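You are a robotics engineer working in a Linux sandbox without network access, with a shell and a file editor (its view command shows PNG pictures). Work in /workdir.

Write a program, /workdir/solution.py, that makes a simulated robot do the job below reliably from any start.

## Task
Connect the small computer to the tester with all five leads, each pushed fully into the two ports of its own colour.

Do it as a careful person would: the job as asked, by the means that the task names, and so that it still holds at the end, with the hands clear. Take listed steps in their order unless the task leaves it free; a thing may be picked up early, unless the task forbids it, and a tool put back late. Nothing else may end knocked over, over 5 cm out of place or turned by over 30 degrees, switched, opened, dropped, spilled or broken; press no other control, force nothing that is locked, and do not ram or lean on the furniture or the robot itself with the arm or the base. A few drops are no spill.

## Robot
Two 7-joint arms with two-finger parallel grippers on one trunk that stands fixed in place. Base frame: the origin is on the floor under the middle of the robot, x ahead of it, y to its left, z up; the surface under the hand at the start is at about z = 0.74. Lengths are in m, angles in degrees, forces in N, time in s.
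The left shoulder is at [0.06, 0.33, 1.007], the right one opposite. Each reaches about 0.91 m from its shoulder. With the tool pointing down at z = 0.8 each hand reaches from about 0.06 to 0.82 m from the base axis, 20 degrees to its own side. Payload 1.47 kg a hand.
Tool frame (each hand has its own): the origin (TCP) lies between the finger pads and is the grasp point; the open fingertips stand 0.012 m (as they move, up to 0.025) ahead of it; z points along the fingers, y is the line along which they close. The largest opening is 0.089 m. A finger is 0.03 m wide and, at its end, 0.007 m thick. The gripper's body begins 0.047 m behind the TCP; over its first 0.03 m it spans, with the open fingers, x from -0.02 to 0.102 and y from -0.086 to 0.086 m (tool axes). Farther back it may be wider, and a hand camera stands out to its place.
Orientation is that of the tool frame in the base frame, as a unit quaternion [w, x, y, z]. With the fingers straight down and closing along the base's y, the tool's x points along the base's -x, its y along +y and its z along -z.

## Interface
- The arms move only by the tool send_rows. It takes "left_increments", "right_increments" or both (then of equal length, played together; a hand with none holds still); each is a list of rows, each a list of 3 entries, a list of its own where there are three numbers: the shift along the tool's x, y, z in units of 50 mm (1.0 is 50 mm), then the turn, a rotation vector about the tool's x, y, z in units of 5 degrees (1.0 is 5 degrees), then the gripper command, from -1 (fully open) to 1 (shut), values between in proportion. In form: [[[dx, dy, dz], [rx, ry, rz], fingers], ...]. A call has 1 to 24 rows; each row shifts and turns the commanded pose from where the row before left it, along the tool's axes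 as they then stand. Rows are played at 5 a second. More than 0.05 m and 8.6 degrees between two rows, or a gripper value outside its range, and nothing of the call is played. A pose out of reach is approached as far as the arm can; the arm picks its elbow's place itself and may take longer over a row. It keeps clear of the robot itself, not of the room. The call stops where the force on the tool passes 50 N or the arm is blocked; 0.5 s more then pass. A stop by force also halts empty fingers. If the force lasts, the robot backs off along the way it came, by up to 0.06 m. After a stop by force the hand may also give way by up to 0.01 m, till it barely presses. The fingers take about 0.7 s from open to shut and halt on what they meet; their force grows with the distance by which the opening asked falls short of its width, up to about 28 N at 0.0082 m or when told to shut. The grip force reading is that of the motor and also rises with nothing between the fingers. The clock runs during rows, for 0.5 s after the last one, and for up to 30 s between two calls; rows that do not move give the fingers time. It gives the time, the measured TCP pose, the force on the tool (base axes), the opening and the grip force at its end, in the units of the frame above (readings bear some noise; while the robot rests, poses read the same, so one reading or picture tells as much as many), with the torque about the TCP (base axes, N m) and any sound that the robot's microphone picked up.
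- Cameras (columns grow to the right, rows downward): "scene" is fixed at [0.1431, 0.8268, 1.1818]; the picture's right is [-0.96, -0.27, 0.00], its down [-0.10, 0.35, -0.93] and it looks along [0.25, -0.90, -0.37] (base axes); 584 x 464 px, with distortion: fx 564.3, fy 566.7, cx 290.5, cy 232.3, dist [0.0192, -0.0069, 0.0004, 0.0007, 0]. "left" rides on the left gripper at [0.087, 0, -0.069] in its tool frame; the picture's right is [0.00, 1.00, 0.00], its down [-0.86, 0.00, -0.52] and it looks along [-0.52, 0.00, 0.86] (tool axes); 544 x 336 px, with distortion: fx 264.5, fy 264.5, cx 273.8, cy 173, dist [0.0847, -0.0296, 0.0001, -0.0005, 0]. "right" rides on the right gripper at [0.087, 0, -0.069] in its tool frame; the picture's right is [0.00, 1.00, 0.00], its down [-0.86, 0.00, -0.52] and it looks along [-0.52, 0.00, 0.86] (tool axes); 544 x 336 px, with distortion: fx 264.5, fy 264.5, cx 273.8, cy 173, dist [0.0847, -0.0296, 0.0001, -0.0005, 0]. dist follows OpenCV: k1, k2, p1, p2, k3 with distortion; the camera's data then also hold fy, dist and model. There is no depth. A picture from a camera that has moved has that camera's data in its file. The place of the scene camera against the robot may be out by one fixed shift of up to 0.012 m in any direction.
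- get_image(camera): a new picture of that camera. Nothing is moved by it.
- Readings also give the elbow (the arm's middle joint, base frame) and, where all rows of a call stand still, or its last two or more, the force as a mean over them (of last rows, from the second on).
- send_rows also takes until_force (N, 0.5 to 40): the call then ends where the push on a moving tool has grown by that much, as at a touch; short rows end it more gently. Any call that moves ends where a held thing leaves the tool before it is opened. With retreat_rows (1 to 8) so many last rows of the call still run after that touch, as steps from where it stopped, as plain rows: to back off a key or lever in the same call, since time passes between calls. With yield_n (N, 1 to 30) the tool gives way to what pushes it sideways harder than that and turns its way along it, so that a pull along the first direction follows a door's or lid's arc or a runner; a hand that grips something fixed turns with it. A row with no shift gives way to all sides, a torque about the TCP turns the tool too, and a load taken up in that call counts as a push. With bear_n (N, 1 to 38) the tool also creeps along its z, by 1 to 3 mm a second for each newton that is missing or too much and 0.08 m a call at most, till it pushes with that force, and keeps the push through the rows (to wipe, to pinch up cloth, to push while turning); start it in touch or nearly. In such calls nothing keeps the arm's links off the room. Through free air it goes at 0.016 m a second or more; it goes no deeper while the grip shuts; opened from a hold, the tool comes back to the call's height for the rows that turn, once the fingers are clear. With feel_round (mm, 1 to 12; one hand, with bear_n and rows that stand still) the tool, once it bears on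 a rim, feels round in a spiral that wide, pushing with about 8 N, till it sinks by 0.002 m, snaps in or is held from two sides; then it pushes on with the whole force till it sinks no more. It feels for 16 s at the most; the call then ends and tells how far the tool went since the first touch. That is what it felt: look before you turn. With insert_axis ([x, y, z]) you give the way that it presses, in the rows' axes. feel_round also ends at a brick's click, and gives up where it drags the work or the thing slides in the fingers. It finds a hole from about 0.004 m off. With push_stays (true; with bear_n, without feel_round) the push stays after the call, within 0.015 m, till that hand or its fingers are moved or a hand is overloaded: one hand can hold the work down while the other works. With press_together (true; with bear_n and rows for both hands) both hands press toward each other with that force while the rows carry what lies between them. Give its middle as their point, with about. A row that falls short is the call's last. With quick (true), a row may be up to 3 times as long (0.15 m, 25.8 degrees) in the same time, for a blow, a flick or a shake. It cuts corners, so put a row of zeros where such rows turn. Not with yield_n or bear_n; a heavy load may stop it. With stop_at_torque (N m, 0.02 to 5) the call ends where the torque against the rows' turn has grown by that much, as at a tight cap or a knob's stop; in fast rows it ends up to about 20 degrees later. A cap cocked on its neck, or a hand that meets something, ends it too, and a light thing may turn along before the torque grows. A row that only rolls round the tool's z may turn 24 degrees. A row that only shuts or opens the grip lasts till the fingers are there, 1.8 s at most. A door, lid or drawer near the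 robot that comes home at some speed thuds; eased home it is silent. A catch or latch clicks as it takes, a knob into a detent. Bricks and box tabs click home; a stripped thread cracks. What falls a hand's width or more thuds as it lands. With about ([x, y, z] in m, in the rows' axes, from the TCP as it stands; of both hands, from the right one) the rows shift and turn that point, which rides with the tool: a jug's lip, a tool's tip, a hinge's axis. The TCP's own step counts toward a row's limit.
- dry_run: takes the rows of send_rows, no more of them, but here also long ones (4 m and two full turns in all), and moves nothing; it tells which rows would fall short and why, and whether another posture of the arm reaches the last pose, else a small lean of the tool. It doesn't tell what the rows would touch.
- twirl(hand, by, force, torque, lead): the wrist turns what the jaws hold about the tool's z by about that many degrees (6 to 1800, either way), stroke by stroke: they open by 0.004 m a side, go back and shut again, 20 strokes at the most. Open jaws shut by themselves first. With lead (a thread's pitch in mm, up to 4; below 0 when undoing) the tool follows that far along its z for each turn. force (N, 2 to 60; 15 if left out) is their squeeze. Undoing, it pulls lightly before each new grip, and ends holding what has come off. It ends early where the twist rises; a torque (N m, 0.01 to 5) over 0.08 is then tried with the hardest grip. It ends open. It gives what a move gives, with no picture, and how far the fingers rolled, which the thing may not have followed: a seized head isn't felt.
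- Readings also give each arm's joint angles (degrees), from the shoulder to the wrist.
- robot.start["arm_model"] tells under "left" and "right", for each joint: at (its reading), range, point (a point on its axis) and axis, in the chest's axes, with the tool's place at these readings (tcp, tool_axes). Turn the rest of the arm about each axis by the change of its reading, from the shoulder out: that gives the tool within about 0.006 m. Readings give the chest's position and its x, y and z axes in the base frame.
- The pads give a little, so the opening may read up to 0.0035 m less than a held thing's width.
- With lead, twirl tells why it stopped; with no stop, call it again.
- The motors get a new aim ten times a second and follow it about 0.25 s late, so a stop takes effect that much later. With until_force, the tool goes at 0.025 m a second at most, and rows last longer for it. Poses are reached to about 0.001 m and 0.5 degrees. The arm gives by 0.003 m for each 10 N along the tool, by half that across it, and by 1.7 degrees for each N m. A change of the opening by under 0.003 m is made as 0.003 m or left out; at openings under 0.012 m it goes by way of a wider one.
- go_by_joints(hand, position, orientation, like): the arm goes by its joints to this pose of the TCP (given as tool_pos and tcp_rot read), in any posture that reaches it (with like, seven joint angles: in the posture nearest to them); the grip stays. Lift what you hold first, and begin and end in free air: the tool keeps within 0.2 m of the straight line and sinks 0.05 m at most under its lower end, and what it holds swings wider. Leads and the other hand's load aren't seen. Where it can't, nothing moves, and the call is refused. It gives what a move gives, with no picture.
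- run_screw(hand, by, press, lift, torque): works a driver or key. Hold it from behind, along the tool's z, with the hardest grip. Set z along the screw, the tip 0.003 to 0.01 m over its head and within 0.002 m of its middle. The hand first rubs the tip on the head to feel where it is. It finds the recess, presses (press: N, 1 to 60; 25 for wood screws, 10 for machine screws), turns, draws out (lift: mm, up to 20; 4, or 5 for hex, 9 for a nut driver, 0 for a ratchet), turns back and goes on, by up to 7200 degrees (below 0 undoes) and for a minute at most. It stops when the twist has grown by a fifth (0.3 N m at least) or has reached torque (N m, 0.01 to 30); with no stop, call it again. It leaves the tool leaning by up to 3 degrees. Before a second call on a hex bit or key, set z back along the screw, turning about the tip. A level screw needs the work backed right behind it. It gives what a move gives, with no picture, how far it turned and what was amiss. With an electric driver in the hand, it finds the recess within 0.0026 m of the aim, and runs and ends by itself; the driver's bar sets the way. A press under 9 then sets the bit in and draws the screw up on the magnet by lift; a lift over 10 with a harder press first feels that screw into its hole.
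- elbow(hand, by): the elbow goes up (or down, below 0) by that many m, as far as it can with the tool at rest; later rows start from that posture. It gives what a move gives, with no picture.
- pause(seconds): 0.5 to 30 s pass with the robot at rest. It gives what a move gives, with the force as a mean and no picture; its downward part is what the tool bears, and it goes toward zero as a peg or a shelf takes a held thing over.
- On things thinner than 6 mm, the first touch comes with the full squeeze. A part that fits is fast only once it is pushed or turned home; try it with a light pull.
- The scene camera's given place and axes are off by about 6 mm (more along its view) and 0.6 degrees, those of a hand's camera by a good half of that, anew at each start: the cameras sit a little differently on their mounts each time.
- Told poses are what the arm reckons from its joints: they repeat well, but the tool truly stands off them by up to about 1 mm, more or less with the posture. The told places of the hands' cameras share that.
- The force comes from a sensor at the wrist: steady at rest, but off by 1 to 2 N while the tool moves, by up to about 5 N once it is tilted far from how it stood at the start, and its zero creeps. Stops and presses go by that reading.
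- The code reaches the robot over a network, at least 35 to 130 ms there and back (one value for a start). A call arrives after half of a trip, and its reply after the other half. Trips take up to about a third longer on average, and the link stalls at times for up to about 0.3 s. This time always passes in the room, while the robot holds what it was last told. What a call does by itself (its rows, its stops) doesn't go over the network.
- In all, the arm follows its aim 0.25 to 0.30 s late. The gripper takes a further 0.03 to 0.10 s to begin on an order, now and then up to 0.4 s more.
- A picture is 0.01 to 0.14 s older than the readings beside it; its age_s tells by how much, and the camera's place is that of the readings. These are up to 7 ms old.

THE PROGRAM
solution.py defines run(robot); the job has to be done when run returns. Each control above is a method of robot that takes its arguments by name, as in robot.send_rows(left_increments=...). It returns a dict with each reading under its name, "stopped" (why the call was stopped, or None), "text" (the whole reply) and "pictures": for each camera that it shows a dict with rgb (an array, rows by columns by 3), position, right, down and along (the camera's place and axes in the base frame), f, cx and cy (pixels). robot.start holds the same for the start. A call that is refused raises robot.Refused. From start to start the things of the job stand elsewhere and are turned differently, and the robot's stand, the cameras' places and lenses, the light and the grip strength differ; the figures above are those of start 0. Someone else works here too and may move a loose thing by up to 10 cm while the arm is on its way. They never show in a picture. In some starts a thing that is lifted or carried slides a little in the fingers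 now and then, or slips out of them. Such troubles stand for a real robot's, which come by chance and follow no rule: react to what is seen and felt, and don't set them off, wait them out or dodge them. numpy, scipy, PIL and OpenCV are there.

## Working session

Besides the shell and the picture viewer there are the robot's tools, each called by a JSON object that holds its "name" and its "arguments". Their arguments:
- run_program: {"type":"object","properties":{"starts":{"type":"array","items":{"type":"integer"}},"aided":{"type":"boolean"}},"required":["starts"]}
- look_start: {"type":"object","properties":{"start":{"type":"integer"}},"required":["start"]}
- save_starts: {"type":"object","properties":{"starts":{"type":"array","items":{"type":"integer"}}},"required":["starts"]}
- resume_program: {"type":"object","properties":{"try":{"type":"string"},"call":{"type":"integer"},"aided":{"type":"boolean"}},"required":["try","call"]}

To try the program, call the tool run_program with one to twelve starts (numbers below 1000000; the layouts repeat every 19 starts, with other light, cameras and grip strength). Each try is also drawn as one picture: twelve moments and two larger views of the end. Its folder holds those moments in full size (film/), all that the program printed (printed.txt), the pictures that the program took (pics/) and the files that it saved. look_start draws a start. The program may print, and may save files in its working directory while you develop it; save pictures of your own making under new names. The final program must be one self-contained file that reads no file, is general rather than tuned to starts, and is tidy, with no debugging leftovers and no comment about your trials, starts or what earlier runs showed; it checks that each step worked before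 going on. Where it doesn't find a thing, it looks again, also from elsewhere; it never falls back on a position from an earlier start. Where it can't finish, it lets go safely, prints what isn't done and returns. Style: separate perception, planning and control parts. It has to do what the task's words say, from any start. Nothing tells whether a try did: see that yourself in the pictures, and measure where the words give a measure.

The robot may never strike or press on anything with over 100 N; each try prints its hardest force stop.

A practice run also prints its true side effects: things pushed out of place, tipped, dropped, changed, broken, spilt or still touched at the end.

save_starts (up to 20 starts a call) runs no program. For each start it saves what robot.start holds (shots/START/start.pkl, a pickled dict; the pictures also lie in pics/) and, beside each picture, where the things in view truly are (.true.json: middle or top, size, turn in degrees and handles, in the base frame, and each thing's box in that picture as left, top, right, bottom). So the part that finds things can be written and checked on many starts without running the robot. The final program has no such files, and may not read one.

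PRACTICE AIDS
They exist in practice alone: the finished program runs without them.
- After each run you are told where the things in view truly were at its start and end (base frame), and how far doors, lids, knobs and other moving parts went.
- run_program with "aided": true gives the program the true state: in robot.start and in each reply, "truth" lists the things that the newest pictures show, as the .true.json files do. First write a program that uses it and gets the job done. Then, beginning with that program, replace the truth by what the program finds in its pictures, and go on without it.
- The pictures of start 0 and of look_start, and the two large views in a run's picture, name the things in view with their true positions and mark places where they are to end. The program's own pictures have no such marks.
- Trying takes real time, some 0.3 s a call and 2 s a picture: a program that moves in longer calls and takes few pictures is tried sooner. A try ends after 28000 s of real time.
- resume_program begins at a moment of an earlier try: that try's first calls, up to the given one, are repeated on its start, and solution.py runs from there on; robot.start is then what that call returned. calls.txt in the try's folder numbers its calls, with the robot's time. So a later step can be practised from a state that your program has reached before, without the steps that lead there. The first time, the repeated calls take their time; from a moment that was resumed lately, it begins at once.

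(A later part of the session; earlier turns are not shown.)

```bash
cd /workdir; cat src/c_panel.py
```

```text
# ---- Panels ------------------------------------------------------------------

PANEL_EDGES = 25


def patch_maps(view):
    """The colour maps for port patches: a white one is told by its surroundings."""
    surround = cv2.erode(cv2.blur(view.light, (3, 3)), np.ones((15, 15), np.uint8))
    white = view.grey * ramp(view.light / (surround + 0.05), 1.15, 1.45) * ramp(view.light, 0.6, 0.8)
    return {**view.colour, "white": white.astype(np.float32)}


def find_panels(view):
    """Search a picture for rows of five patches, one of each colour, best first."""
    cell, per_pitch = PORT_PITCH / 16, 16
    maps = patch_maps(view)
    stack = np.dstack([maps[colour] for colour in COLOURS])
    xs, ys = np.arange(0.3, 0.9, cell), np.arange(-0.65, 0.65, cell)
    level = grid(xs, ys, [TABLE_Z + PORT_HEIGHT]).reshape(len(xs), len(ys), 3)
    low, high, below, above = (sample(stack, view.project(level + UP * dz * MM))
                               for dz in (-9.5, 9.5, -18, 18))
    on_patch = (low + high) / 2 - 0.5 * (below + above * [1, 1, 1, 1, 0]).astype(np.float32)
    on_patch -= sample(view.mat, view.project(level))[..., None]
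    middle = (len(ys) / 2, len(xs) / 2)
    hits = []
    for yaw in np.arange(-35, 36, 2.5):
        to_level = cv2.getRotationMatrix2D(middle, yaw, 1.0)
        turned = np.dstack([cv2.warpAffine(on_patch[..., k], to_level, on_patch.shape[1::-1],
                                           flags=cv2.INTER_LINEAR | cv2.WARP_INVERSE_MAP)
                            for k in range(len(COLOURS))])
        gaps = np.maximum(np.roll(turned, per_pitch // 2, 1), np.roll(turned, -per_pitch // 2, 1))
        patch = cv2.blur(turned, (11, 1)) - 0.5 * np.maximum(gaps, 0)
        best = patch.max(axis=-1)
        total = sum(np.roll(best, -slot * per_pitch, 1) for slot in range(-2, 3))
        peaks = (total > 2.0) & (total == cv2.dilate(total, np.ones((9, 9), np.uint8)))
        for row, column in np.argwhere(peaks):
            table = patch[row, (column + per_pitch * np.arange(-2, 3)) % len(ys)]
            slots, picks = linear_sum_assignment(-table)
            shares = table[slots, picks]
            if shares.min() > 0.12 and shares.mean() > 0.45:
                y, x = to_level @ [column, row, 1.0] * cell + [ys[0], xs[0]]
                hits.append((shares.sum(), np.array([x, y, level[0, 0, 2], yaw * DEG]), picks))
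    panels = []
    for _, place, picks in sorted(hits, key=lambda hit: -hit[0]):
        if all(np.linalg.norm(place[:2] - other.place[:2]) > 0.2 for other in panels):
            panel = Panel(place, tuple(COLOURS[k] for k in picks), TESTER_HEIGHT)
            panels.append(replace(panel, height=case_height(view, panel)))
    return panels


def case_height(view, panel):
    """The computer's case is black and low, the tester's grey and tall."""
    gaps = grid([0.0], (np.arange(4) - 1.5) * PORT_PITCH, np.linspace(-0.01, 0.01, 5))
    strip = grid([0.0], np.linspace(-0.1, 0.1, 20), [-0.021])
    light = np.median(sample(view.light, view.project(panel.pose.apply(np.r_[gaps, strip]))))
    return COMPUTER_HEIGHT if light < 0.42 else TESTER_HEIGHT


def patch_outline():
    """Points round the five patches, their edges' directions, outward ones and slots."""
    rows = [(slot, ny + t * abs(nz), nz + t * abs(ny), ny, nz)
            for slot in range(5) for ny, nz in ((1, 0), (-1, 0), (0, 1), (0, -1))
            for t in np.linspace(-0.8, 0.8, 7)]
    slot, y, z, ny, nz = np.array(rows).T
    points = np.c_[0 * y, (slot - 2) * PORT_PITCH + y * PATCH_WIDTH / 2, z * PATCH_HEIGHT / 2]
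    return points, np.c_[0 * y, nz, ny], np.c_[0 * y, ny, nz], slot.astype(int)


def pad_outline():
    """Points on the end and the far edge of the open pads, with directions as above."""
    sides = [-MAX_OPENING / 2, MAX_OPENING / 2]
    ends = grid(np.linspace(-9, 9, 16) * MM, sides, [PAD_END])
    edges = grid([-PAD_HALF_WIDTH], sides, np.linspace(-14, 4, 16) * MM)
    along = np.repeat([[1.0, 0, 0], [0, 0, 1.0]], len(ends), axis=0)
    outward = np.repeat([[0, 0, 1.0], [-1.0, 0, 0]], len(ends), axis=0)
    return np.r_[ends, edges], along, outward


def measure_edges(view, inside, frame, camera, reach, points, along, outward):
    """Straight edges found near their expected places: rows of point, pixel and normal."""
    pixels, ahead, beside = (view.project(frame.apply(points + MM * offset), camera)
                             for offset in (0.0, along, outward))
    normals = (ahead - pixels)[:, ::-1] * [1, -1]
    normals /= np.linalg.norm(normals, axis=1, keepdims=True) + 1e-9
    normals *= np.sign((normals * (beside - pixels)).sum(axis=1, keepdims=True))
    offsets, good = find_edges(view, inside, pixels, normals, reach)
    return np.c_[points, pixels + offsets[:, None] * normals, normals][good]


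def edge_misfit(view, frame, camera, edges):
    pixels = view.project(frame.apply(edges[:, :3]), camera)
    return ((pixels - edges[:, 3:5]) * edges[:, 5:]).sum(axis=1)


def patch_edges(view, maps, panel, camera, reach):
    *outline, slots = patch_outline()
    return np.vstack([measure_edges(view, maps[colour], panel.pose, camera, reach,
                                    *(part[slots == slot] for part in outline))
                      for slot, colour in enumerate(panel.colours)])


def robust_fit(misfit, start, expected, spread, soft):
    """Values that fit errors in pixels, with outliers, and stay near the expected ones."""
    def cost(values):
        errors = misfit(values)
        return np.r_[np.sign(errors) * soft * np.sqrt(np.log1p((errors / soft) ** 2)),
                     (values - expected) / spread]

    return least_squares(cost, start, x_scale=spread, max_nfev=12).x


def fit_panel(view, panel, height_spread):
    """Refine a panel's place on its patches. Returns it and how many edge points agree."""
    maps = patch_maps(view)
    values = expected = np.r_[panel.place, 0.0]
    for reach in (10, 7, 4, 2.5, 2.5):
        edges = patch_edges(view, maps, replace(panel, place=values[:4]), view.camera, reach)

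        def misfit(v):
            return edge_misfit(view, Pose(v[:3], turn(v[3])), view.camera, edges) + v[4]

        values = robust_fit(misfit, values, expected, np.array([0.1, 0.1, height_spread, 1, 1]),
                            reach / 6)
    return values[:4], int((abs(misfit(values)) < 0.6).sum())


def fit_mount(views, panel):
    """Calibrate a hand camera on a panel and on its own open fingers.

    Returns the mount, the panel's place and the share of edge points that agree.
    """
    maps = [patch_maps(view) for view in views]
    darkness = [-np.log(view.light) for view in views]
    values = expected = np.r_[np.zeros(6), panel.place, 0.0, np.zeros(3 * len(views))]
    spread = np.r_[[12 * MM] * 3, [1.5 * DEG] * 3, 0.1, 0.1, 5 * MM, 1.0, 1.0,
                   [0.6 * MM] * (3 * len(views))]

    def cameras(v):
        """The arm stands a little off its told pose, differently in each view."""
        return [view.mounted(v[:6]).shifted(off) for view, off in zip(views, v[11:].reshape(-1, 3))]

    for reach, pad_reach in ((10, 0), (7, 0), (4, 14), (4, 8), (2.5, 4), (2.5, 2.5)):
        trial = replace(panel, place=values[6:10])
        patches = [patch_edges(view, view_maps, trial, camera, reach)
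                   for view, view_maps, camera in zip(views, maps, cameras(values))]
        pads = np.vstack([measure_edges(view, dark, view.tool, view.mounted(values[:6]),
                                        pad_reach, *pad_outline())
                          for view, dark in zip(views, darkness)] if pad_reach else [np.zeros(7)])

        def misfit(v):
            return np.concatenate(
                [edge_misfit(view, Pose(v[6:9], turn(v[9])), camera, edges) + v[10]
                 for view, camera, edges in zip(views, cameras(v), patches)]
                + [edge_misfit(views[0], views[0].tool, views[0].mounted(v[:6]), pads)])

        values = robust_fit(misfit, values, expected, spread, max(reach, pad_reach) / 6)
    sought = len(views) * (len(patch_outline()[0]) + len(pad_outline()[0]))
    return values[:6], values[6:10], (abs(misfit(values)) < 0.6).sum() / sought


def track_panel(view, panel, enough):
    """The place of a known panel, searched for anew if it has been moved; None if unseen."""
    place, agreeing = fit_panel(view, panel, 1 * MM)
    if agreeing < enough or np.linalg.norm(place[:2] - panel.place[:2]) > 5 * MM:
        fits = [fit_panel(view, found, 1 * MM) for found in find_panels(view)
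                if found.colours == panel.colours]
        place, agreeing = max(fits + [(place, agreeing)], key=lambda fit: fit[1])
    return on_table(place) if agreeing >= enough else None


def on_table(place):
    """A fitted place with the height that the ports have on the table."""
    return np.array([place[0], place[1], TABLE_Z + PORT_HEIGHT, place[3]])
```

```bash
cd /workdir; cat src/d_plug.py
```

```text
# ---- Plugs -------------------------------------------------------------------

LIKELY_SCORE, SURE_SCORE = 0.55, 0.85
SEATED_GAP = 1.3 * MM


def section(x, width, height, is_round):
    """The corners of a plug's cross-section at x."""
    if is_round:
        angles = np.arange(20) * np.pi / 10
        y, z = np.cos(angles) * width / 2, np.sin(angles) * height / 2
    else:
        bevel = min(0.8 * MM, height / 12)
        y = np.outer([1, -1, 1, -1], [width / 2, width / 2 - bevel]).ravel()
        z = np.outer([1, 1, -1, -1], [height / 2 - bevel, height / 2]).ravel()
    return np.c_[np.full(len(y), x), y, z]


def plug_parts(kind):
    """The corners of the convex parts of a plug, in its frame."""
    def piece(is_round, *sections):
        return np.vstack([section(x, width, height, is_round) for x, width, height in sections])

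    edge, back, boot_end = 0.6 * MM, -BODY_LENGTH, -BODY_LENGTH - BOOT_LENGTH
    full, bevelled = (kind.width, kind.height), (kind.width - 2 * edge, kind.height - 2 * edge)
    tip = (kind.tip_width, kind.tip_height)
    return {
        "body": piece(kind.is_round, (0.0, *bevelled), (-edge, *full),
                      (back + edge, *full), (back, *bevelled)),
        "boot": piece(True, (back, 7.6 * MM, 7.6 * MM), (boot_end, 5.2 * MM, 5.2 * MM)),
        "cord": piece(True, (boot_end, kind.cord, kind.cord),
                      (boot_end - 7 * MM, kind.cord + 3 * MM, kind.cord + 3 * MM)),
        "tip": piece(kind.is_round, (0.0, *tip), (kind.tip_length - MM, *tip),
                     (kind.tip_length, tip[0] - 1.5 * MM, tip[1] - 1.5 * MM)),
    }


PARTS = {colour: plug_parts(kind) for colour, kind in KINDS.items()}


def paint(shape, *outlines):
    """A mask of the convex hulls of sets of pixel positions."""
    mask = np.zeros(shape, np.uint8)
    for pixels in outlines:
        hull = cv2.convexHull(np.round(np.asarray(pixels) * 16).astype(np.int32))
        cv2.fillConvexPoly(mask, hull, 1, cv2.LINE_8, 4)
    return mask


def grow(mask, pixels):
    size = 2 * int(round(pixels)) + 1
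    return cv2.dilate(mask, cv2.getStructuringElement(cv2.MORPH_ELLIPSE, (size, size)))


def solids_mask(view, solids):
    """Where the picture shows convex solids, each given by its corners."""
    shares = np.linspace(0, 1, 7)[:, None, None, None]
    outlines = []
    for corners in solids:
        if len(corners) <= 8:
            corners = (corners[:, None] * shares + corners[None] * (1 - shares)).reshape(-1, 3)
        ahead = corners[(corners - view.camera.p) @ view.camera.R[:, 2] > 0.02]
        if len(ahead):
            outlines.append(view.project(ahead))
    return paint(view.shape, *outlines)


def hidden_mask(view, panels, margin=2):
    """Where the devices, the plugs in them or the hand's own fingers hide the mat."""
    solids = [view.tool.apply(corners) for corners in finger_solids(view.opening)]
    for panel in panels:
        solids.append(panel.pose.apply(box_corners(*panel.case())))
        solids += [panel.port(colour).apply(np.r_[PARTS[colour]["body"], PARTS[colour]["boot"]])
                   for colour in panel.plugged]
    return grow(solids_mask(view, solids), margin)


def window(image, corner, size):
    """A square cut from an image, zero where it leaves the image."""
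    shift = np.float32([[1, 0, -corner[0]], [0, 1, -corner[1]]])
    return cv2.warpAffine(image, shift, (size, size), flags=cv2.INTER_NEAREST)


def match_plug(view, colour, poses, reach, hidden):
    """Slide the outline of a plug in each pose over the picture by up to reach pixels.

    The body and the boot have to show the plug's colour, the ring round them
    must not, and the tip has to be of metal. Returns the best score (about 1
    for a clear plug), its pose and its shift in pixels.
    """
    middle = Plug(colour, poses[0]).middle
    scale = view.pixels_per_metre(middle)
    half = int(min(36 * MM * scale, 110))
    corner = np.round(view.project(middle)).astype(int) - half
    size = 2 * half + 1
    own, metal = (window((image * (1 - hidden)).astype(np.float32), corner - reach, size + 2 * reach)
                  for image in (view.colour[colour], view.metal))

    def mean(mask):
        return mask.astype(np.float32) / max(int(mask.sum()), 1)

    best = (-np.inf, poses[0], np.zeros(2))
    for pose in poses:
        body, boot, cord, tip = (
            paint((size, size), view.project(pose.apply(PARTS[colour][name])) - corner)
            for name in ("body", "boot", "cord", "tip"))
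        whole = body | boot | (tip if colour == "white" else 0)
        ring = grow(whole, max(3.5 * MM * scale, 3)) & ~grow(whole | cord, 1) & 1
        front = ring & grow(tip, 3 * MM * scale)
        inner = cv2.erode(body, np.ones((2, 2), np.uint8)) & ~tip & 1
        stalk = (boot | cord) & ~body & 1
        shape = 0.8 * mean(inner) + 0.25 * mean(stalk) - mean(ring) - 0.4 * mean(front)
        score = (cv2.matchTemplate(own, shape, cv2.TM_CCORR)
                 + cv2.matchTemplate(metal, 0.15 * mean(tip & ~body & 1), cv2.TM_CCORR))
        _, top, _, place = cv2.minMaxLoc(score)
        if top > best[0]:
            best = (top, pose, np.array(place, float) - reach)
    return best


def outline_points(view, colour, pose, part, hidden_by):
    """Points along a part's outline: in the plug's frame, as pixels, and their normals."""
    corners = PARTS[colour][part]
    pixels = view.project(pose.apply(corners))
    hull = cv2.convexHull(pixels.astype(np.float32), returnPoints=False).ravel()
    ends = np.r_[hull, hull[0]]
    sides = np.diff(pixels[ends], axis=0)
    lengths = np.linalg.norm(sides, axis=1) + 1e-9
    walked = np.r_[0, np.cumsum(lengths)]
    stops = np.arange(0.5, walked[-1], 1.3)
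    side = np.searchsorted(walked, stops) - 1
    share = ((stops - walked[side]) / lengths[side])[:, None]
    points = corners[ends[side]] * (1 - share) + corners[ends[side + 1]] * share
    places = pixels[ends[side]] + sides[side] * share
    normals = sides[side, ::-1] * [1, -1] / lengths[side, None]
    normals *= np.sign(((places - pixels.mean(axis=0)) * normals).sum(axis=1, keepdims=True))
    keep = np.ones(len(points), bool)
    for name in hidden_by:
        cover = cv2.convexHull(view.project(pose.apply(PARTS[colour][name])).astype(np.float32))
        keep &= [cv2.pointPolygonTest(cover, tuple(place), True) < -1.0 for place in places]
    return points[keep], places[keep], normals[keep]


def displaced(pose, change):
    """A plug's pose after a shift and a turn about its middle, both in its own axes."""
    pivot = np.array([-BODY_LENGTH / 2, 0.0, 0.0])
    spin = turn(change[5], change[4], change[3])
    return pose @ Pose(pivot - spin @ pivot + change[:3], spin)


def fit_plug(view, colour, expected, spread, hidden, start=0.0):
    """Refine a plug's pose on the edges of its outline.

    spread tells how far the plug may be off the expected pose, in the order of
    `displaced`. Returns that change and the share of the outline that agrees.
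    """
    own = np.maximum(view.colour[colour], view.metal) if colour == "white" else view.colour[colour]
    parts = (("body", ("boot", "cord", "tip"), own), ("boot", ("body", "cord"), own),
             ("tip", ("body",), view.metal))
    change, agreeing = np.zeros(6) + start, 0.0
    for reach in (5, 4, 3, 2):
        pose, edges, tried = displaced(expected, change), [], 0
        for part, hidden_by, inside in parts:
            points, pixels, normals = outline_points(view, colour, pose, part, hidden_by)
            offsets, good = find_edges(view, inside.astype(np.float32), pixels, normals, reach)
            pixels = pixels + np.where(good, offsets, 0)[:, None] * normals
            shown = sample(hidden, pixels) == 0
            edges.append(np.c_[points, pixels, normals][good & shown])
            tried += shown.sum()
        edges = np.vstack(edges)
        if len(edges) < 8:
            return change, 0.0

        def misfit(values):
            return edge_misfit(view, displaced(expected, values), view.camera, edges)

        change = robust_fit(misfit, change, 0.0, spread, reach / 4)
        agreeing = (abs(misfit(change)) < 1.0).sum() / tried
    return change, agreeing


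def lying_pose(middle, yaw):
    return Pose(np.asarray(middle, float), turn(yaw)).advanced(x=BODY_LENGTH / 2)


def trace_cord(views, plug, panels):
    """Follow a plug's cord over the mat for as long as any of the pictures shows it."""
    maps = [(view.colour[plug.colour] * (1 - hidden_mask(view, panels, 0))).astype(np.float32)
            for view in views]
    step = 5 * MM
    point = plug.pose.apply([-BODY_LENGTH - BOOT_LENGTH, 0.0, 0.0])
    point[2] = TABLE_Z + plug.kind.cord / 2
    heading, points = plug.pose.heading + np.pi, [point]
    bends, lengths = np.arange(-32, 33, 4) * DEG, np.arange(1, 21, 1.5) * MM
    while len(points) * step < CORD_LENGTH:
        ways = np.c_[np.cos(heading + bends), np.sin(heading + bends), 0 * bends]
        rays = points[-1] + ways[:, None] * lengths[:, None]
        seen = np.max([sample(own, view.project(rays)).mean(axis=1)
                       for view, own in zip(views, maps)], axis=0)
        best = (seen - 0.2 * abs(bends)).argmax()
        if seen[best] < 0.22:
            break
        heading += bends[best]
        points.append(points[-1] + step * ways[best])
    return np.array(points)


def locate_on_mat(view, colour, middle, yaws, reach, hidden):
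    """The plug that lies on the mat near a point, at about one of the given yaws."""
    score, pose, shift = match_plug(view, colour, [lying_pose(middle, yaw) for yaw in yaws],
                                    int(reach * view.pixels_per_metre(middle)), hidden)
    middle = view.on_plane(view.project(middle) + shift, middle[2])[0]
    plug = Plug(colour, lying_pose(middle, pose.heading), score)
    if score > 0.45:
        spread = np.array([4 * MM, 4 * MM, 0.05 * MM, 0.1 * DEG, 0.1 * DEG, 10 * DEG])
        change, agreeing = fit_plug(view, colour, plug.pose, spread, hidden)
        if agreeing > 0.25:
            plug.pose = displaced(plug.pose, change)
            plug.pose = lying_pose(plug.middle, plug.pose.heading)
            plug.score = max(score, match_plug(view, colour, [plug.pose], 1, hidden)[0])
    return plug


def find_plugs(view, panels, colours):
    """All loose plugs of the given colours that a picture shows, best first."""
    hidden = hidden_mask(view, panels)
    scale = view.pixels_per_metre(view.on_plane(view.centre, TABLE_Z)[0])
    near_mat = cv2.blur(view.mat.astype(np.float32), (41, 41)) > 0.2
    plugs = []
    for colour in colours:
        kind, own = KINDS[colour], (view.colour[colour] * (1 - hidden)).astype(np.float32)
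        thick = cv2.GaussianBlur(own, (0, 0), 0.33 * kind.width * scale)
        wide = cv2.GaussianBlur(own, (0, 0), 25 * MM * scale)
        peaks = (thick > 0.5) & (wide < 0.4) & (thick == cv2.dilate(thick, np.ones((11, 11))))
        peaks &= near_mat
        spots = np.argwhere(peaks)[np.argsort(-thick[peaks])][:6, ::-1]
        tried, found = [], []
        for middle in view.on_plane(spots, TABLE_Z + kind.height / 2) if len(spots) else []:
            if any(np.linalg.norm(middle - other) < 16 * MM for other in tried):
                continue
            plug = locate_on_mat(view, colour, middle, np.arange(0, 360, 15) * DEG, 11 * MM, hidden)
            tried.append(plug.middle)
            ends = view.project(plug.pose.apply([[0.0, 0, 0], [-BODY_LENGTH - BOOT_LENGTH, 0, 0]]))
            if (plug.score > LIKELY_SCORE and view.contains(ends, 3).all()
                    and (sample(hidden, ends) == 0).all()):
                found.append(plug)
        plugs += found
    return sorted(plugs, key=lambda plug: -plug.score)


def find_stretches(views, colour, panels):
    """Straight stretches of a cord on the mat, wherever they lie: their middles and headings."""
    cell, (x, y) = 1.25 * MM, np.mean([panel.place[:2] for panel in panels], axis=0)
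    xs, ys = np.arange(x - 0.3, x + 0.1, cell), np.arange(y - 0.45, y + 0.45, cell)
    cells = grid(xs, ys, [TABLE_Z + KINDS[colour].cord / 2]).reshape(len(xs), len(ys), 3)
    own, mat = np.ones(cells.shape[:2], np.float32), np.zeros(cells.shape[:2], np.float32)
    for view in views:
        pixels = view.project(cells)
        shown = view.contains(pixels, 2) & (sample(hidden_mask(view, panels), pixels) == 0)
        own = np.minimum(own, np.where(shown, sample(view.colour[colour].astype(np.float32), pixels), 1))
        mat = np.maximum(mat, np.where(shown, sample(view.mat.astype(np.float32), pixels), -1))
        own[shown & (own == 1)] = 0.99
    own = np.where(own < 1, own, 0) * (cv2.blur(mat, (31, 31)) > 0.55)
    headings, lines = np.arange(0, 180, 10) * DEG, []
    for heading in headings:
        reach = np.round(13 * np.array([np.sin(heading), np.cos(heading)])).astype(int)
        kernel = cv2.line(np.zeros((27, 27), np.float32), tuple(13 - reach), tuple(13 + reach), 1)
        lines.append(cv2.filter2D(cv2.blur(own, (3, 3)), -1, kernel / kernel.sum()))
    best = np.max(lines, axis=0)
    peaks = (best > 0.4) & (best == cv2.dilate(best, np.ones((9, 9), np.uint8)))
    return list(zip(cells[peaks], headings[np.argmax(lines, axis=0)[peaks]]))


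def other_leads(view, colour):
    """Where the picture shows leads of any other colour."""
    maps = [view.colour[other] for other in COLOURS if other != colour]
    return np.max(maps, axis=0).astype(np.float32)


def clutter_map(view, plug):
    """Where the picture shows other leads, leaving out this plug's metal tip."""
    tip = grow(paint(view.shape, view.project(plug.pose.apply(PARTS[plug.colour]["tip"]))), 2)
    return other_leads(view, plug.colour) * (1 - tip)


def room_map(views, colour, panels, cells):
    """How far each cell of a level grid is from anything but bare mat and the given lead."""
    blocked, seen = np.zeros(cells.shape[:2], bool), np.zeros(cells.shape[:2], bool)
    for view in views:
        pixels = view.project(cells)
        shown = view.contains(pixels, 2) & (sample(hidden_mask(view, panels), pixels) == 0)
        free = np.maximum(view.mat, grow((view.colour[colour] > 0.3).astype(np.uint8), 3))
        free = free.astype(np.float32) - other_leads(view, colour)
        blocked |= shown & (sample(free, pixels) < 0.1)
        seen |= shown
    spacing = np.linalg.norm(cells[0, 1] - cells[0, 0])
    return cv2.distanceTransform((seen & ~blocked).astype(np.uint8), cv2.DIST_L2, 3) * spacing


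def port_gap(view, panel, colour):
    """How far a plug stands out of its port, told by where its body ends; infinite if it is gone.

    A plug that has snapped in is taken to be home while other cords hide it.
    """
    own = view.grey * ramp(view.light, 0.6, 0.85) if colour == "white" else view.colour[colour]
    xs, ys = np.arange(-22, -52, -0.5) * MM, np.linspace(-0.8, 0.8, 21) * KINDS[colour].width
    pixels = view.project(panel.port(colour).apply(grid(xs, ys, [0.0]))).reshape(len(xs), -1, 2)
    widths = 1.6 * sample(own.astype(np.float32), pixels).mean(axis=1)
    if widths[:8].mean() < 0.65:
        cover = 1.6 * sample(other_leads(view, colour), pixels[:8]).mean()
        return 0.0 if colour in panel.latched and cover > 0.15 else np.inf
    steps = widths[:-8] - widths[8:]
    first = np.argmax(steps > min(0.12, 0.8 * steps.max()))
    return -xs[first + np.argmax(steps[first:first + 9]) + 4] - BODY_LENGTH - 1 * MM
```

```bash
cd /workdir; cat src/e_plan.py
```

```text
# ==============================================================================
# Planning
# ==============================================================================

def looking_at(point, distance, yaw, tilt):
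    """The tool pose that puts a point in the middle of the hand camera's picture."""
    axes = tool_axes(yaw, tilt)
    return Pose(point - axes @ CAMERA_IN_TOOL.apply([0.0, 0.0, distance]), axes)


def panel_search_poses(side):
    return [Pose(np.array([x, side * y, 0.99]), tool_axes(side * yaw * DEG, 12 * DEG))
            for x, y, yaw in ((0.36, 0.18, 0), (0.3, 0.3, 10), (0.46, 0.16, -15), (0.3, 0.16, 0))]


def calibration_poses(panel, side):
    """Looks at a panel from directions different enough to tell the camera's mount."""
    return [looking_at(panel.pose.p, distance, panel.place[3] + side * yaw * DEG, tilt * DEG)
            for distance, yaw, tilt in ((0.26, 5, -5), (0.23, 42, 22), (0.23, -27, 22))]


def survey_poses(panel, side):
    """Looks down at the mat, from the likeliest places on."""
    spots = ((-0.13, 0.06), (-0.13, 0.28), (-0.13, -0.16), (-0.24, 0.16), (-0.02, 0.2))
    points = panel.pose.apply([[ahead, side * aside, -PORT_HEIGHT] for ahead, aside in spots])
    points[:, 0] = np.maximum(points[:, 0], 0.33)
    return [looking_at(point, 0.3, side * 90 * DEG, -22 * DEG) for point in points]


def inspection_poses(panel, side):
    """Looks at the plugs in a panel, steeply enough to tell how deep they sit."""
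    return [looking_at(panel.pose.apply([-0.02, side * aside, 0.0]), 0.24,
                       panel.place[3] + side * yaw * DEG, tilt * DEG)
            for aside, yaw, tilt in ((0.0, 0, -12), (0.03, 30, -5), (-0.03, -20, -5))]


def parking_pose(side):
    return Pose(np.array([0.38, side * 0.42, 1.04]), tool_axes(side * 30 * DEG))


# ---- Room for the hand -------------------------------------------------------

def surface_points(corners, spacing=9 * MM):
    """Points all over a six-sided solid, given by its corners in the order of `grid`."""
    cube = corners.reshape(2, 2, 2, 3)
    counts = [int(np.linalg.norm(np.diff(cube, axis=k), axis=-1).max() / spacing) + 2
              for k in range(3)]
    shares = grid(*(np.linspace(0, 1, count) for count in counts))
    shares = shares[(shares % 1 == 0).any(axis=1)]
    a, b, c = (np.c_[1 - shares[:, k], shares[:, k]] for k in range(3))
    return np.einsum("ni,nj,nk,ijkd->nd", a, b, c, cube)


@lru_cache(maxsize=None)
def hand_points(opening_mm):
    """Points on the hand in the tool frame: fingers, body, plug box and camera."""
    body = [box_corners([-21, -52, -77], [21, 52, -47]), box_corners([-38, -52, -160], [38, 52, -82]),
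            box_corners([-57, -18, -125], [-30, 18, -82]), box_corners([68, -20, -100], [104, 20, -52])]
    solids = finger_solids(opening_mm * MM) + [corners * MM for corners in body]
    return np.vstack([surface_points(corners) for corners in solids])


def clearance(points, panels):
    """How far points keep from the devices and from the plugs in them."""
    least = np.inf
    for panel in panels:
        local = panel.pose.inverse().apply(points)
        boxes = [panel.case()]
        for colour in panel.plugged:
            y, half = (panel.colours.index(colour) - 2) * PORT_PITCH, KINDS[colour].width / 2
            boxes.append(([-BODY_LENGTH - 2 * BOOT_LENGTH, y - half, -PORT_HEIGHT],
                          [0.0, y + half, KINDS[colour].height / 2]))
        for low, high in boxes:
            least = min(least, np.maximum(low - local, local - high).max(axis=1).min())
    return least


def hand_clearance(tool, opening, panels):
    return clearance(tool.apply(hand_points(int(np.ceil(opening / MM)))), panels)


def arm_allows(tool, side):
    """Whether the wrist can turn the hand to a pose's yaw, and the arm has room to fold for it."""
    inward = np.arctan2(SHOULDER_Y - side * tool.p[1], tool.p[0] - SHOULDER_X)
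    outward = wrap(side * tool.heading, WRIST_MIDDLE)
    wrist = tool.apply([0.0, 0.0, -HAND_LENGTH])
    fold = np.hypot(wrist[0] - SHOULDER_X, side * wrist[1] - SHOULDER_Y)
    return (abs(outward - WRIST_MIDDLE) < 175 * DEG and -15 * DEG < outward + inward < 355 * DEG
            and (fold > 0.24 or tool.R[2, 2] < -np.cos(12 * DEG)))


# ---- Grasps ------------------------------------------------------------------

GRASP_TILT = 4 * DEG
GRASP_SETBACK = 6 * MM
TIP_GAP = 1.2 * MM
RAKE_GAP = 0.6 * MM
MEETING_TILT = 70 * DEG
WORKING_GAP = 80 * MM  # from a wall, for a square grasp


@dataclass
class Grasp:
    """A way to get at a plug: the fingers land on the mat, then slide along it.

    A "square" grasp holds the body so that the plug can be pushed in, a "pinch"
    holds the body or the cord in any way, and a "rake" draws the cord away
    from a wall with shut fingers.
    """

    plug: Plug
    style: str
    landing: Pose
    opening: float
    cost: float
    slide: np.ndarray = field(default_factory=lambda: np.zeros(3))

    @property
    def tool(self):
        return self.landing.shifted(self.slide)


def standing_on_mat(point, axes, opening, gap):
    """The tool pose with the fingers round a point and their lowest corner near the mat."""
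    half = opening / 2 + FINGER_THICKNESS
    corners = grid([-FINGER_HALF_WIDTH + 2 * MM, FINGER_HALF_WIDTH - 2 * MM], [-half, half],
                   [FINGER_REACH]) @ axes.T
    height = TABLE_Z + gap - corners[:, 2].min()
    depth = (point[2] - height) / axes[2, 2]
    return Pose(point - depth * axes[:, 2], axes)


def clutter_cost(view, clutter, tool, opening, ahead=0.0):
    """The area of other leads in the way: it counts most between the fingers.

    ahead is how far the plug sticks out in front of them.
    """
    half = opening / 2 + FINGER_THICKNESS
    spots = grid(np.arange(-FINGER_HALF_WIDTH - ahead, FINGER_HALF_WIDTH + MM / 2, MM),
                 np.arange(-half, half + MM / 2, MM), [FINGER_REACH])
    inner, beside = abs(spots[:, 1]) < opening / 2, spots[:, 0] >= -FINGER_HALF_WIDTH
    weights = np.where(beside, np.where(inner, 2.0, 0.5), 0.5 * inner)
    points = tool.apply(spots) * [1, 1, 0] + UP * (TABLE_Z + 3 * MM)
    return float(weights @ ramp(sample(clutter, view.project(points)), 0.3, 0.7))


def square_pose(plug, opening, back=0.0, aside=0.0):
    point = plug.pose.apply([-FINGER_HALF_WIDTH - GRASP_SETBACK - back, aside, 0.0])
    return standing_on_mat(point, tool_axes(plug.pose.heading, GRASP_TILT), opening, TIP_GAP)


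def square_grasps(view, clutter, plug):
    """Straight down on the body, or from beyond the tip, sweeping crossing cords back."""
    sticks_out = GRASP_SETBACK + plug.kind.tip_length
    for slack, aside in ((4, 0), (3, 0), (2, 0), (3, 1.2), (3, -1.2)):
        opening = plug.kind.width + 2 * slack * MM
        for back in (0, 2, 4):
            tool = square_pose(plug, opening, back * MM, aside * MM)
            cost = clutter_cost(view, clutter, tool, opening, sticks_out)
            yield Grasp(plug, "square", tool, opening, cost + 4 * back + 3 * (4 - slack + abs(aside)))
    opening, unsafe = plug.kind.width + 7 * MM, np.maximum(clutter, hidden_mask(view, []))
    for sweep in np.arange(12, 55, 6) * MM:
        landing, slide = square_pose(plug, opening, -sweep), -sweep * plug.pose.R[:, 0]
        cost = 2 * clutter_cost(view, unsafe, landing, opening, max(sticks_out - sweep, 0.0))
        yield Grasp(plug, "square", landing, opening, cost + 15 + 0.5 * sweep / MM, slide)


def stretches(plug):
    """Parts of a lead as long as a finger is wide, from the plug on.

    Each is given as a cost, points on its axis, its heading, width and height.
    """
    kind = plug.kind
    for cost, middle in ((0, -BODY_LENGTH / 2), (6, -2 * MM)):
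        points = plug.pose.apply(grid(middle + np.array([0.015, 0.0, -0.015]), [0.0], [0.0]))
        yield cost, points, plug.pose.heading, kind.width, kind.height
    for k in range(3, len(plug.cord) - 3):
        points = plug.cord[k - 3:k + 4]
        x, y, _ = points[0] - points[-1]
        yield 10 + 3 * k, points, np.arctan2(y, x), kind.cord, kind.cord


def pinches(view, clutter, plug, parts=None):
    """Fingers round the body or the cord, with the hand either way round."""
    for cost, points, heading, width, height in parts or stretches(plug):
        is_body = height > 6 * MM
        opening, gap = width + 9 * MM, TIP_GAP if is_body else -1.5 * MM
        for flip, tilt in grid([0, 1], np.arange(-36, 37, 9) if is_body else [0]):
            axes = tool_axes(heading + flip * np.pi, tilt * DEG)
            tool = standing_on_mat(points.mean(axis=0), axes, opening, gap)
            awkward = 20 * flip + 1.5 * abs(tilt)
            yield Grasp(plug, "pinch", tool, opening,
                        70 + cost + awkward + clutter_cost(view, clutter, tool, opening))


def tugs(views, plug, found, side):
    """Pinches anywhere on a lead's cord, the nearer to the plug the better."""
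    clutters = [clutter_map(view, plug) for view in views]
    for middle, heading in found:
        k = np.argmin([np.linalg.norm(view.project(middle) - view.centre) for view in views])
        outward = heading if side > 0 else heading - np.pi
        cost = 0.4 * np.linalg.norm(middle - plug.middle) / MM
        yield from pinches(views[k], clutters[k], plug,
                           [(cost, middle[None], outward, plug.kind.cord, plug.kind.cord)])


def rake_gap(width, height, lean):
    """How far from a lead's axis leaning fingers can reach the mat; None if they would ride over it."""
    sine, cosine = np.sin(lean), np.cos(lean)
    step_out, step_up = FINGER_STEP @ [[cosine, -sine], [sine, cosine]] + [0.0, RAKE_GAP]
    if step_up > height + 0.3 * MM:
        return width / 2 + 0.8 * height * np.tan(lean)
    if step_up < 0.52 * height:
        return width / 2 + step_out + 0.8 * (height - step_up) * np.tan(lean)
    return None


def rakes(view, clutter, plug, panels):
    """Shut fingers, leaning away from a wall, set down between it and the lead."""
    parts = list(stretches(plug))
    for cost, points, heading, width, height in parts[:14] + parts[14:50:3]:
        stroke = max(WORKING_GAP - clearance(points, panels), 25 * MM) + min(0.5 * cost, 40) * MM
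        for skew, lean, spare, flip in grid([0, -12, 12], [22, 27, 32, 38], [2.5, 1], [0, 1]):
            gap = rake_gap(width, height, lean * DEG)
            if gap is None:
                continue
            yaw = heading + skew * DEG + flip * np.pi
            across = turn(yaw)[:, 1]
            sign = max((1, -1), key=lambda s: clearance(points + s * 0.02 * across, panels))
            out, middle = sign * across, points.mean(axis=0)
            edge = middle + (((points - middle) @ out).min() - gap - spare * MM) * out
            axes = tool_axes(yaw, 0.0, -sign * lean * DEG)
            low_edge = axes @ [0.0, sign * FINGER_THICKNESS, FINGER_REACH]
            landing = Pose(edge * [1, 1, 0] + UP * (TABLE_Z + RAKE_GAP) - low_edge, axes)
            awkward = 0.4 * (lean + abs(skew)) - 3 * spare + 20 * flip
            yield Grasp(plug, "rake", landing, 0.0,
                        80 + 0.5 * cost + awkward + 0.5 * clutter_cost(view, clutter, landing, 0.0),
                        (stroke + gap) * out)


def cheapest(grasps, side, panels, tried):
    """The best of the grasps that the hand has room for, shunning those tried in vain."""
    def cost(grasp):
        alike = [np.linalg.norm(old.landing.p - grasp.landing.p) < 12 * MM
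                 for old in tried if old.style == grasp.style]
        return grasp.cost + 25 * len(alike) + 40 * sum(alike)

    for grasp in sorted(grasps, key=cost):
        if all(arm_allows(pose, side) and hand_clearance(pose, grasp.opening, panels) > 3 * MM
               for pose in (grasp.landing, grasp.tool)):
            return replace(grasp, cost=cost(grasp))
    return None


def best_grasp(view, plug, side, panels, tried):
    clutter = clutter_map(view, plug)
    grasps = [*square_grasps(view, clutter, plug), *pinches(view, clutter, plug)]
    if clearance(plug.cord[:12], panels) < WORKING_GAP:
        grasps += rakes(view, clutter, plug, panels)
    return cheapest(grasps, side, panels, tried)


def centred_in_hand(tool, plug):
    """A plug's pose in the tool frame, once the fingers have closed on it."""
    held = tool.inverse() @ plug.pose
    ahead = held.R[:, 0] * [1, 0, 1] / np.hypot(held.R[0, 0], held.R[2, 0])
    across = np.array([0.0, 1.0, 0.0])
    return Pose(held.p * [1, 0, 1], np.c_[ahead, across, np.cross(ahead, across)])


def axis_rise(kind, gripped_width):
    """How much higher the axis of a rolled plug lay above the mat than that of a flat one."""
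    standing = np.interp(gripped_width, [kind.height, kind.diagonal], [kind.width, kind.diagonal])
    return (standing - kind.height) / 2


def meeting_pose(panels, colour, side):
    """The tool pose in which a hand holds a plug up for the other hand."""
    x, y, _ = np.mean([panel.port(colour).p for panel in panels], axis=0)
    point = np.array([np.clip(x - 0.08, 0.42, 0.47), side * np.clip(side * y, -0.1, 0.06),
                      TABLE_Z + 0.15])
    inward = np.arctan2(SHOULDER_Y - side * point[1], point[0] - SHOULDER_X)
    return Pose(point, tool_axes(-0.7 * side * inward, MEETING_TILT))


def tip_pose(plug_pose, roll):
    """Fingers round a plug's metal tip from ahead, rolled about the plug's axis."""
    return plug_pose @ Pose(np.array([FINGER_REACH + 3 * MM, 0.0, 0.0]),
                            turn(roll=roll) @ tool_axes(0.0, -90 * DEG))


def roll_needed(kind, body_width, tip_width):
    """How far to roll a plug to lay it flat, given the widths felt at its body and its tip."""
    if body_width < kind.height + 0.6 * MM or tip_width < kind.tip_height + 0.8 * MM:
        return 90 * DEG
    return 0.0 if abs(tip_width - kind.tip_width) < 0.35 * MM else 45 * DEG


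# ---- Order and places --------------------------------------------------------

def sidedness(plug, side, panels):
    """How plainly a plug is the end of its lead that belongs on a side; below 0 if it is not."""
    if any(plug.colour in panel.plugged for panel in panels):
        return np.inf
    between_devices = np.mean([panel.place[1] for panel in panels])
    return side * (plug.middle[1] - between_devices + 0.15 * np.sin(plug.pose.heading))


def covering(grasp, port, side):
    """How likely the cord from a port is to come to lie in the way of a grasp, from 0 to 1."""
    ahead, aside, _ = port.inverse().apply([grasp.plug.middle, grasp.landing.p]).T
    return max(ramp(side * aside, 0.06, 0.0) * ramp(ahead, -0.24, -0.16))


def next_grasp(grasps, panel, side):
    """The grasp to make now: an easy one, whose cord will not get in the way of the others.

    The grasps are given in the order of their ports, from the inner end on.
    """
    def cost(rank):
        grasp = grasps[rank]
        total = grasp.cost + 4 * rank
        if grasp.style == "square":
            port = panel.port(grasp.plug.colour)
            after = [replace(panel, plugged={grasp.plug.colour})]
            for other in grasps[:rank] + grasps[rank + 1:]:
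                blocked = hand_clearance(other.landing, other.opening, after) < 3 * MM
                total += (100 + other.cost) * blocked
                total += (35 if other.style == "square" else 150) * covering(other, port, side)
        return total

    return grasps[min(range(len(grasps)), key=cost)]


def into_working_area(points, panels):
    """The nearest points in front of the devices that are well inside the bench's edges."""
    x, y = np.mean([panel.place[:2] for panel in panels], axis=0)
    return np.clip(points, [x - 0.21, y - 0.33, -np.inf], [x - 0.05, y + 0.33, np.inf])


def tug_end(tool, plug, panels):
    """Where to take a pinched cord, to draw its plug toward the middle of the mat."""
    middle = np.mean([panel.pose.apply([-0.2, 0.0, 0.0]) for panel in panels], axis=0)
    way = (middle - plug.middle) * [1, 1, 0]
    point = into_working_area(tool.p + 0.11 * way / np.linalg.norm(way), panels)
    return setting_down(Pose(point, tool.R), 20 * MM, panels).shifted(UP * PORT_HEIGHT)


def distance_to_lines(point, starts, end):
    """How far a point is from the straight lines that run from each start to the end."""
    ways = end - starts
    shares = np.clip(((point - starts) * ways).sum(axis=1) / ((ways ** 2).sum(axis=1) + 1e-9), 0, 1)
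    return np.linalg.norm(starts + shares[:, None] * ways - point, axis=1)


def clear_place(views, plug, held, others, side, panels):
    """A pose nearby in which a plug lies free and handy, its cord slack and off the other plugs."""
    step, xs, ys = 2.5 * MM, np.arange(0.2, 0.75, 2.5 * MM), np.arange(-0.55, 0.55, 2.5 * MM)
    cells = grid(xs, ys, [TABLE_Z + 2 * MM]).reshape(len(xs), len(ys), 3)
    room = room_map(views, plug.colour, panels, cells).astype(np.float32)
    yaw = side * np.clip(wrap(side * plug.pose.heading, 90 * DEG), 40 * DEG, 130 * DEG)
    spots = grid(np.arange(0.29, 0.62, 0.01), np.arange(-0.46, 0.461, 0.01), [plug.middle[2]])
    hands = spots + (lying_pose(np.zeros(3), yaw) @ held.inverse()).p
    along = spots[:, None] + np.outer([-20 * MM, 0.0, 20 * MM], turn(yaw)[:, 0])
    free = sample(room, (along[..., 1::-1] - [ys[0], xs[0]]) / step).min(axis=1)
    length = np.linalg.norm(spots - plug.middle, axis=1)
    cost = length + 8 * np.maximum(28 * MM - free, 0) + 3 * np.maximum(25 * MM - length, 0)
    for points in (spots, hands):
        cost += 20 * np.linalg.norm(points - into_working_area(points, panels), axis=1)
    for other in others:
        passing = distance_to_lines(other.middle, spots, plug.cord[:45][-1])
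        cost += 6 * np.maximum(32 * MM - passing, 0)
    for panel in panels:
        if plug.colour in panel.plugged:
            anchor = panel.port(plug.colour).apply([-BODY_LENGTH - 4 * BOOT_LENGTH, 0.0, 0.0])
            cost += 20 * np.maximum(np.linalg.norm(spots - anchor, axis=1) - CORD_LENGTH + 0.02, 0)
    opening = plug.kind.width + 8 * MM
    for spot in spots[np.argsort(cost)]:
        placed = Plug(plug.colour, lying_pose(spot, yaw))
        if (clearance(spot[None], panels) > WORKING_GAP
                and hand_clearance(square_pose(placed, opening), opening, panels) > 12 * MM
                and hand_clearance(placed.pose @ held.inverse(), opening, panels) > 3 * MM):
            return placed.pose
    return plug.pose


def setting_down(tool, opening, panels):
    """The nearest tool pose on the mat, toward the robot, at which the hand has room."""
    floor = Pose(tool.p * [1, 1, 0] + UP * (TABLE_Z + FINGER_REACH + 2.5 * MM), tool.R)
    poses = (floor.shifted([-back, 0.0, 0.0]) for back in np.arange(0.0, 0.3, 0.02))
    return next((pose for pose in poses if hand_clearance(pose, opening, panels) > 0), floor)


# ---- Cords caught under a device ---------------------------------------------

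def is_caught(plug, panel):
    """Whether a plug's cord runs under a device."""
    bare = [replace(panel, plugged=set())]
    gaps = np.array([clearance(point[None], bare) for point in plug.cord])
    return gaps.min() < 2.5 * MM or gaps[-1] < 6 * MM


def tipping_pose(panel):
    """Shut fingers against a panel, near the middle of its upper edge."""
    height = panel.height - PORT_HEIGHT - 20 * MM + FINGER_REACH
    return Pose(panel.pose.apply([-FINGER_HALF_WIDTH, 0.0, height]), tool_axes(panel.place[3]))


def peeling_way(tool, panel, side):
    """Waypoints that draw a cord from under a device: low, to pass beneath its feet, then up."""
    inward, outward = panel.pose.R[:, 0], side * panel.pose.R[:, 1]
    room = np.clip((tool.p - panel.pose.p) @ inward + 0.17, 0.0, 0.13)
    lifted = tool.shifted(14 * MM * UP)
    drawn = lifted.shifted(10 * MM * outward - room * inward)
    return [lifted, drawn, drawn.shifted(0.06 * UP - 0.04 * inward)]


# ---- Ways --------------------------------------------------------------------

SAFE_Z = TABLE_Z + TESTER_HEIGHT + 2 * FINGER_REACH


def between(start, end, side, step):
    """Poses from start to end; the yaw goes the way round that the wrist allows."""
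    first, last = (wrap(pose.heading, side * WRIST_MIDDLE) for pose in (start, end))
    upright = turn(-first) @ start.R
    bend = Rotation.from_matrix(upright.T @ turn(-last) @ end.R).as_rotvec()
    angle = abs(last - first) + np.linalg.norm(bend)
    count = int(np.ceil(max(np.linalg.norm(end.p - start.p) / step, angle / (8.4 * DEG), 1)))
    return [Pose(start.p + share * (end.p - start.p),
                 turn(first + share * (last - first)) @ upright
                 @ Rotation.from_rotvec(share * bend).as_matrix())
            for share in np.arange(1, count + 1) / count]


def raised(pose, z):
    """The pose, lifted to the height z if it is lower."""
    return pose.shifted(UP * max(z - pose.p[2], 0.0))


def way_out(tool, side):
    """An upright pose a little way toward the parking place."""
    way = parking_pose(side).p - tool.p
    return Pose(tool.p + 60 * MM * way / np.linalg.norm(way), tool_axes(tool.heading))


def way_over(start, end):
    """Waypoints that cross above everything on the table."""
    return [raised(start, SAFE_Z), raised(end, SAFE_Z), end]


def carrying_way(start, end, side, held, panels):
    """Waypoints for a hand with a plug: low if there is room, so that the cord stays slack."""
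    points = np.r_[hand_points(20), held.apply([[14 * MM, 0, 0], [0, 0, 0], [-40 * MM, 0, 0]])]
    lifted = raised(start, end.p[2])
    drawn_back = lifted.shifted([min(end.p[0] - 0.02 - start.p[0], 0.0), 0.0, 0.0])
    needed = min(12 * MM, clearance(lifted.apply(points), panels) - MM)
    for way in ([lifted, end], [lifted, drawn_back, end]):
        poses = [pose for a, b in zip(way, way[1:]) for pose in between(a, b, side, 20 * MM)]
        if min(clearance(pose.apply(points), panels) for pose in poses) > needed:
            return way
    return way_over(start, end)


def close_look_pose(tool, opening, panels):
    """A look at a grasp from just above it, with the fingers out of the picture's way."""
    ahead = turn(tool.heading)[:, 0] * 45 * MM
    pose = tool.shifted(ahead + UP * 75 * MM)
    return pose if hand_clearance(pose, opening, panels) > 10 * MM else raised(pose, SAFE_Z)


def before_port(port, kind, held, gap, above=0.0):
    """The tool pose that holds a plug in line with a port, its tip a gap from the panel."""
    return port.advanced(x=-kind.tip_length - gap, z=above) @ held.inverse()
```

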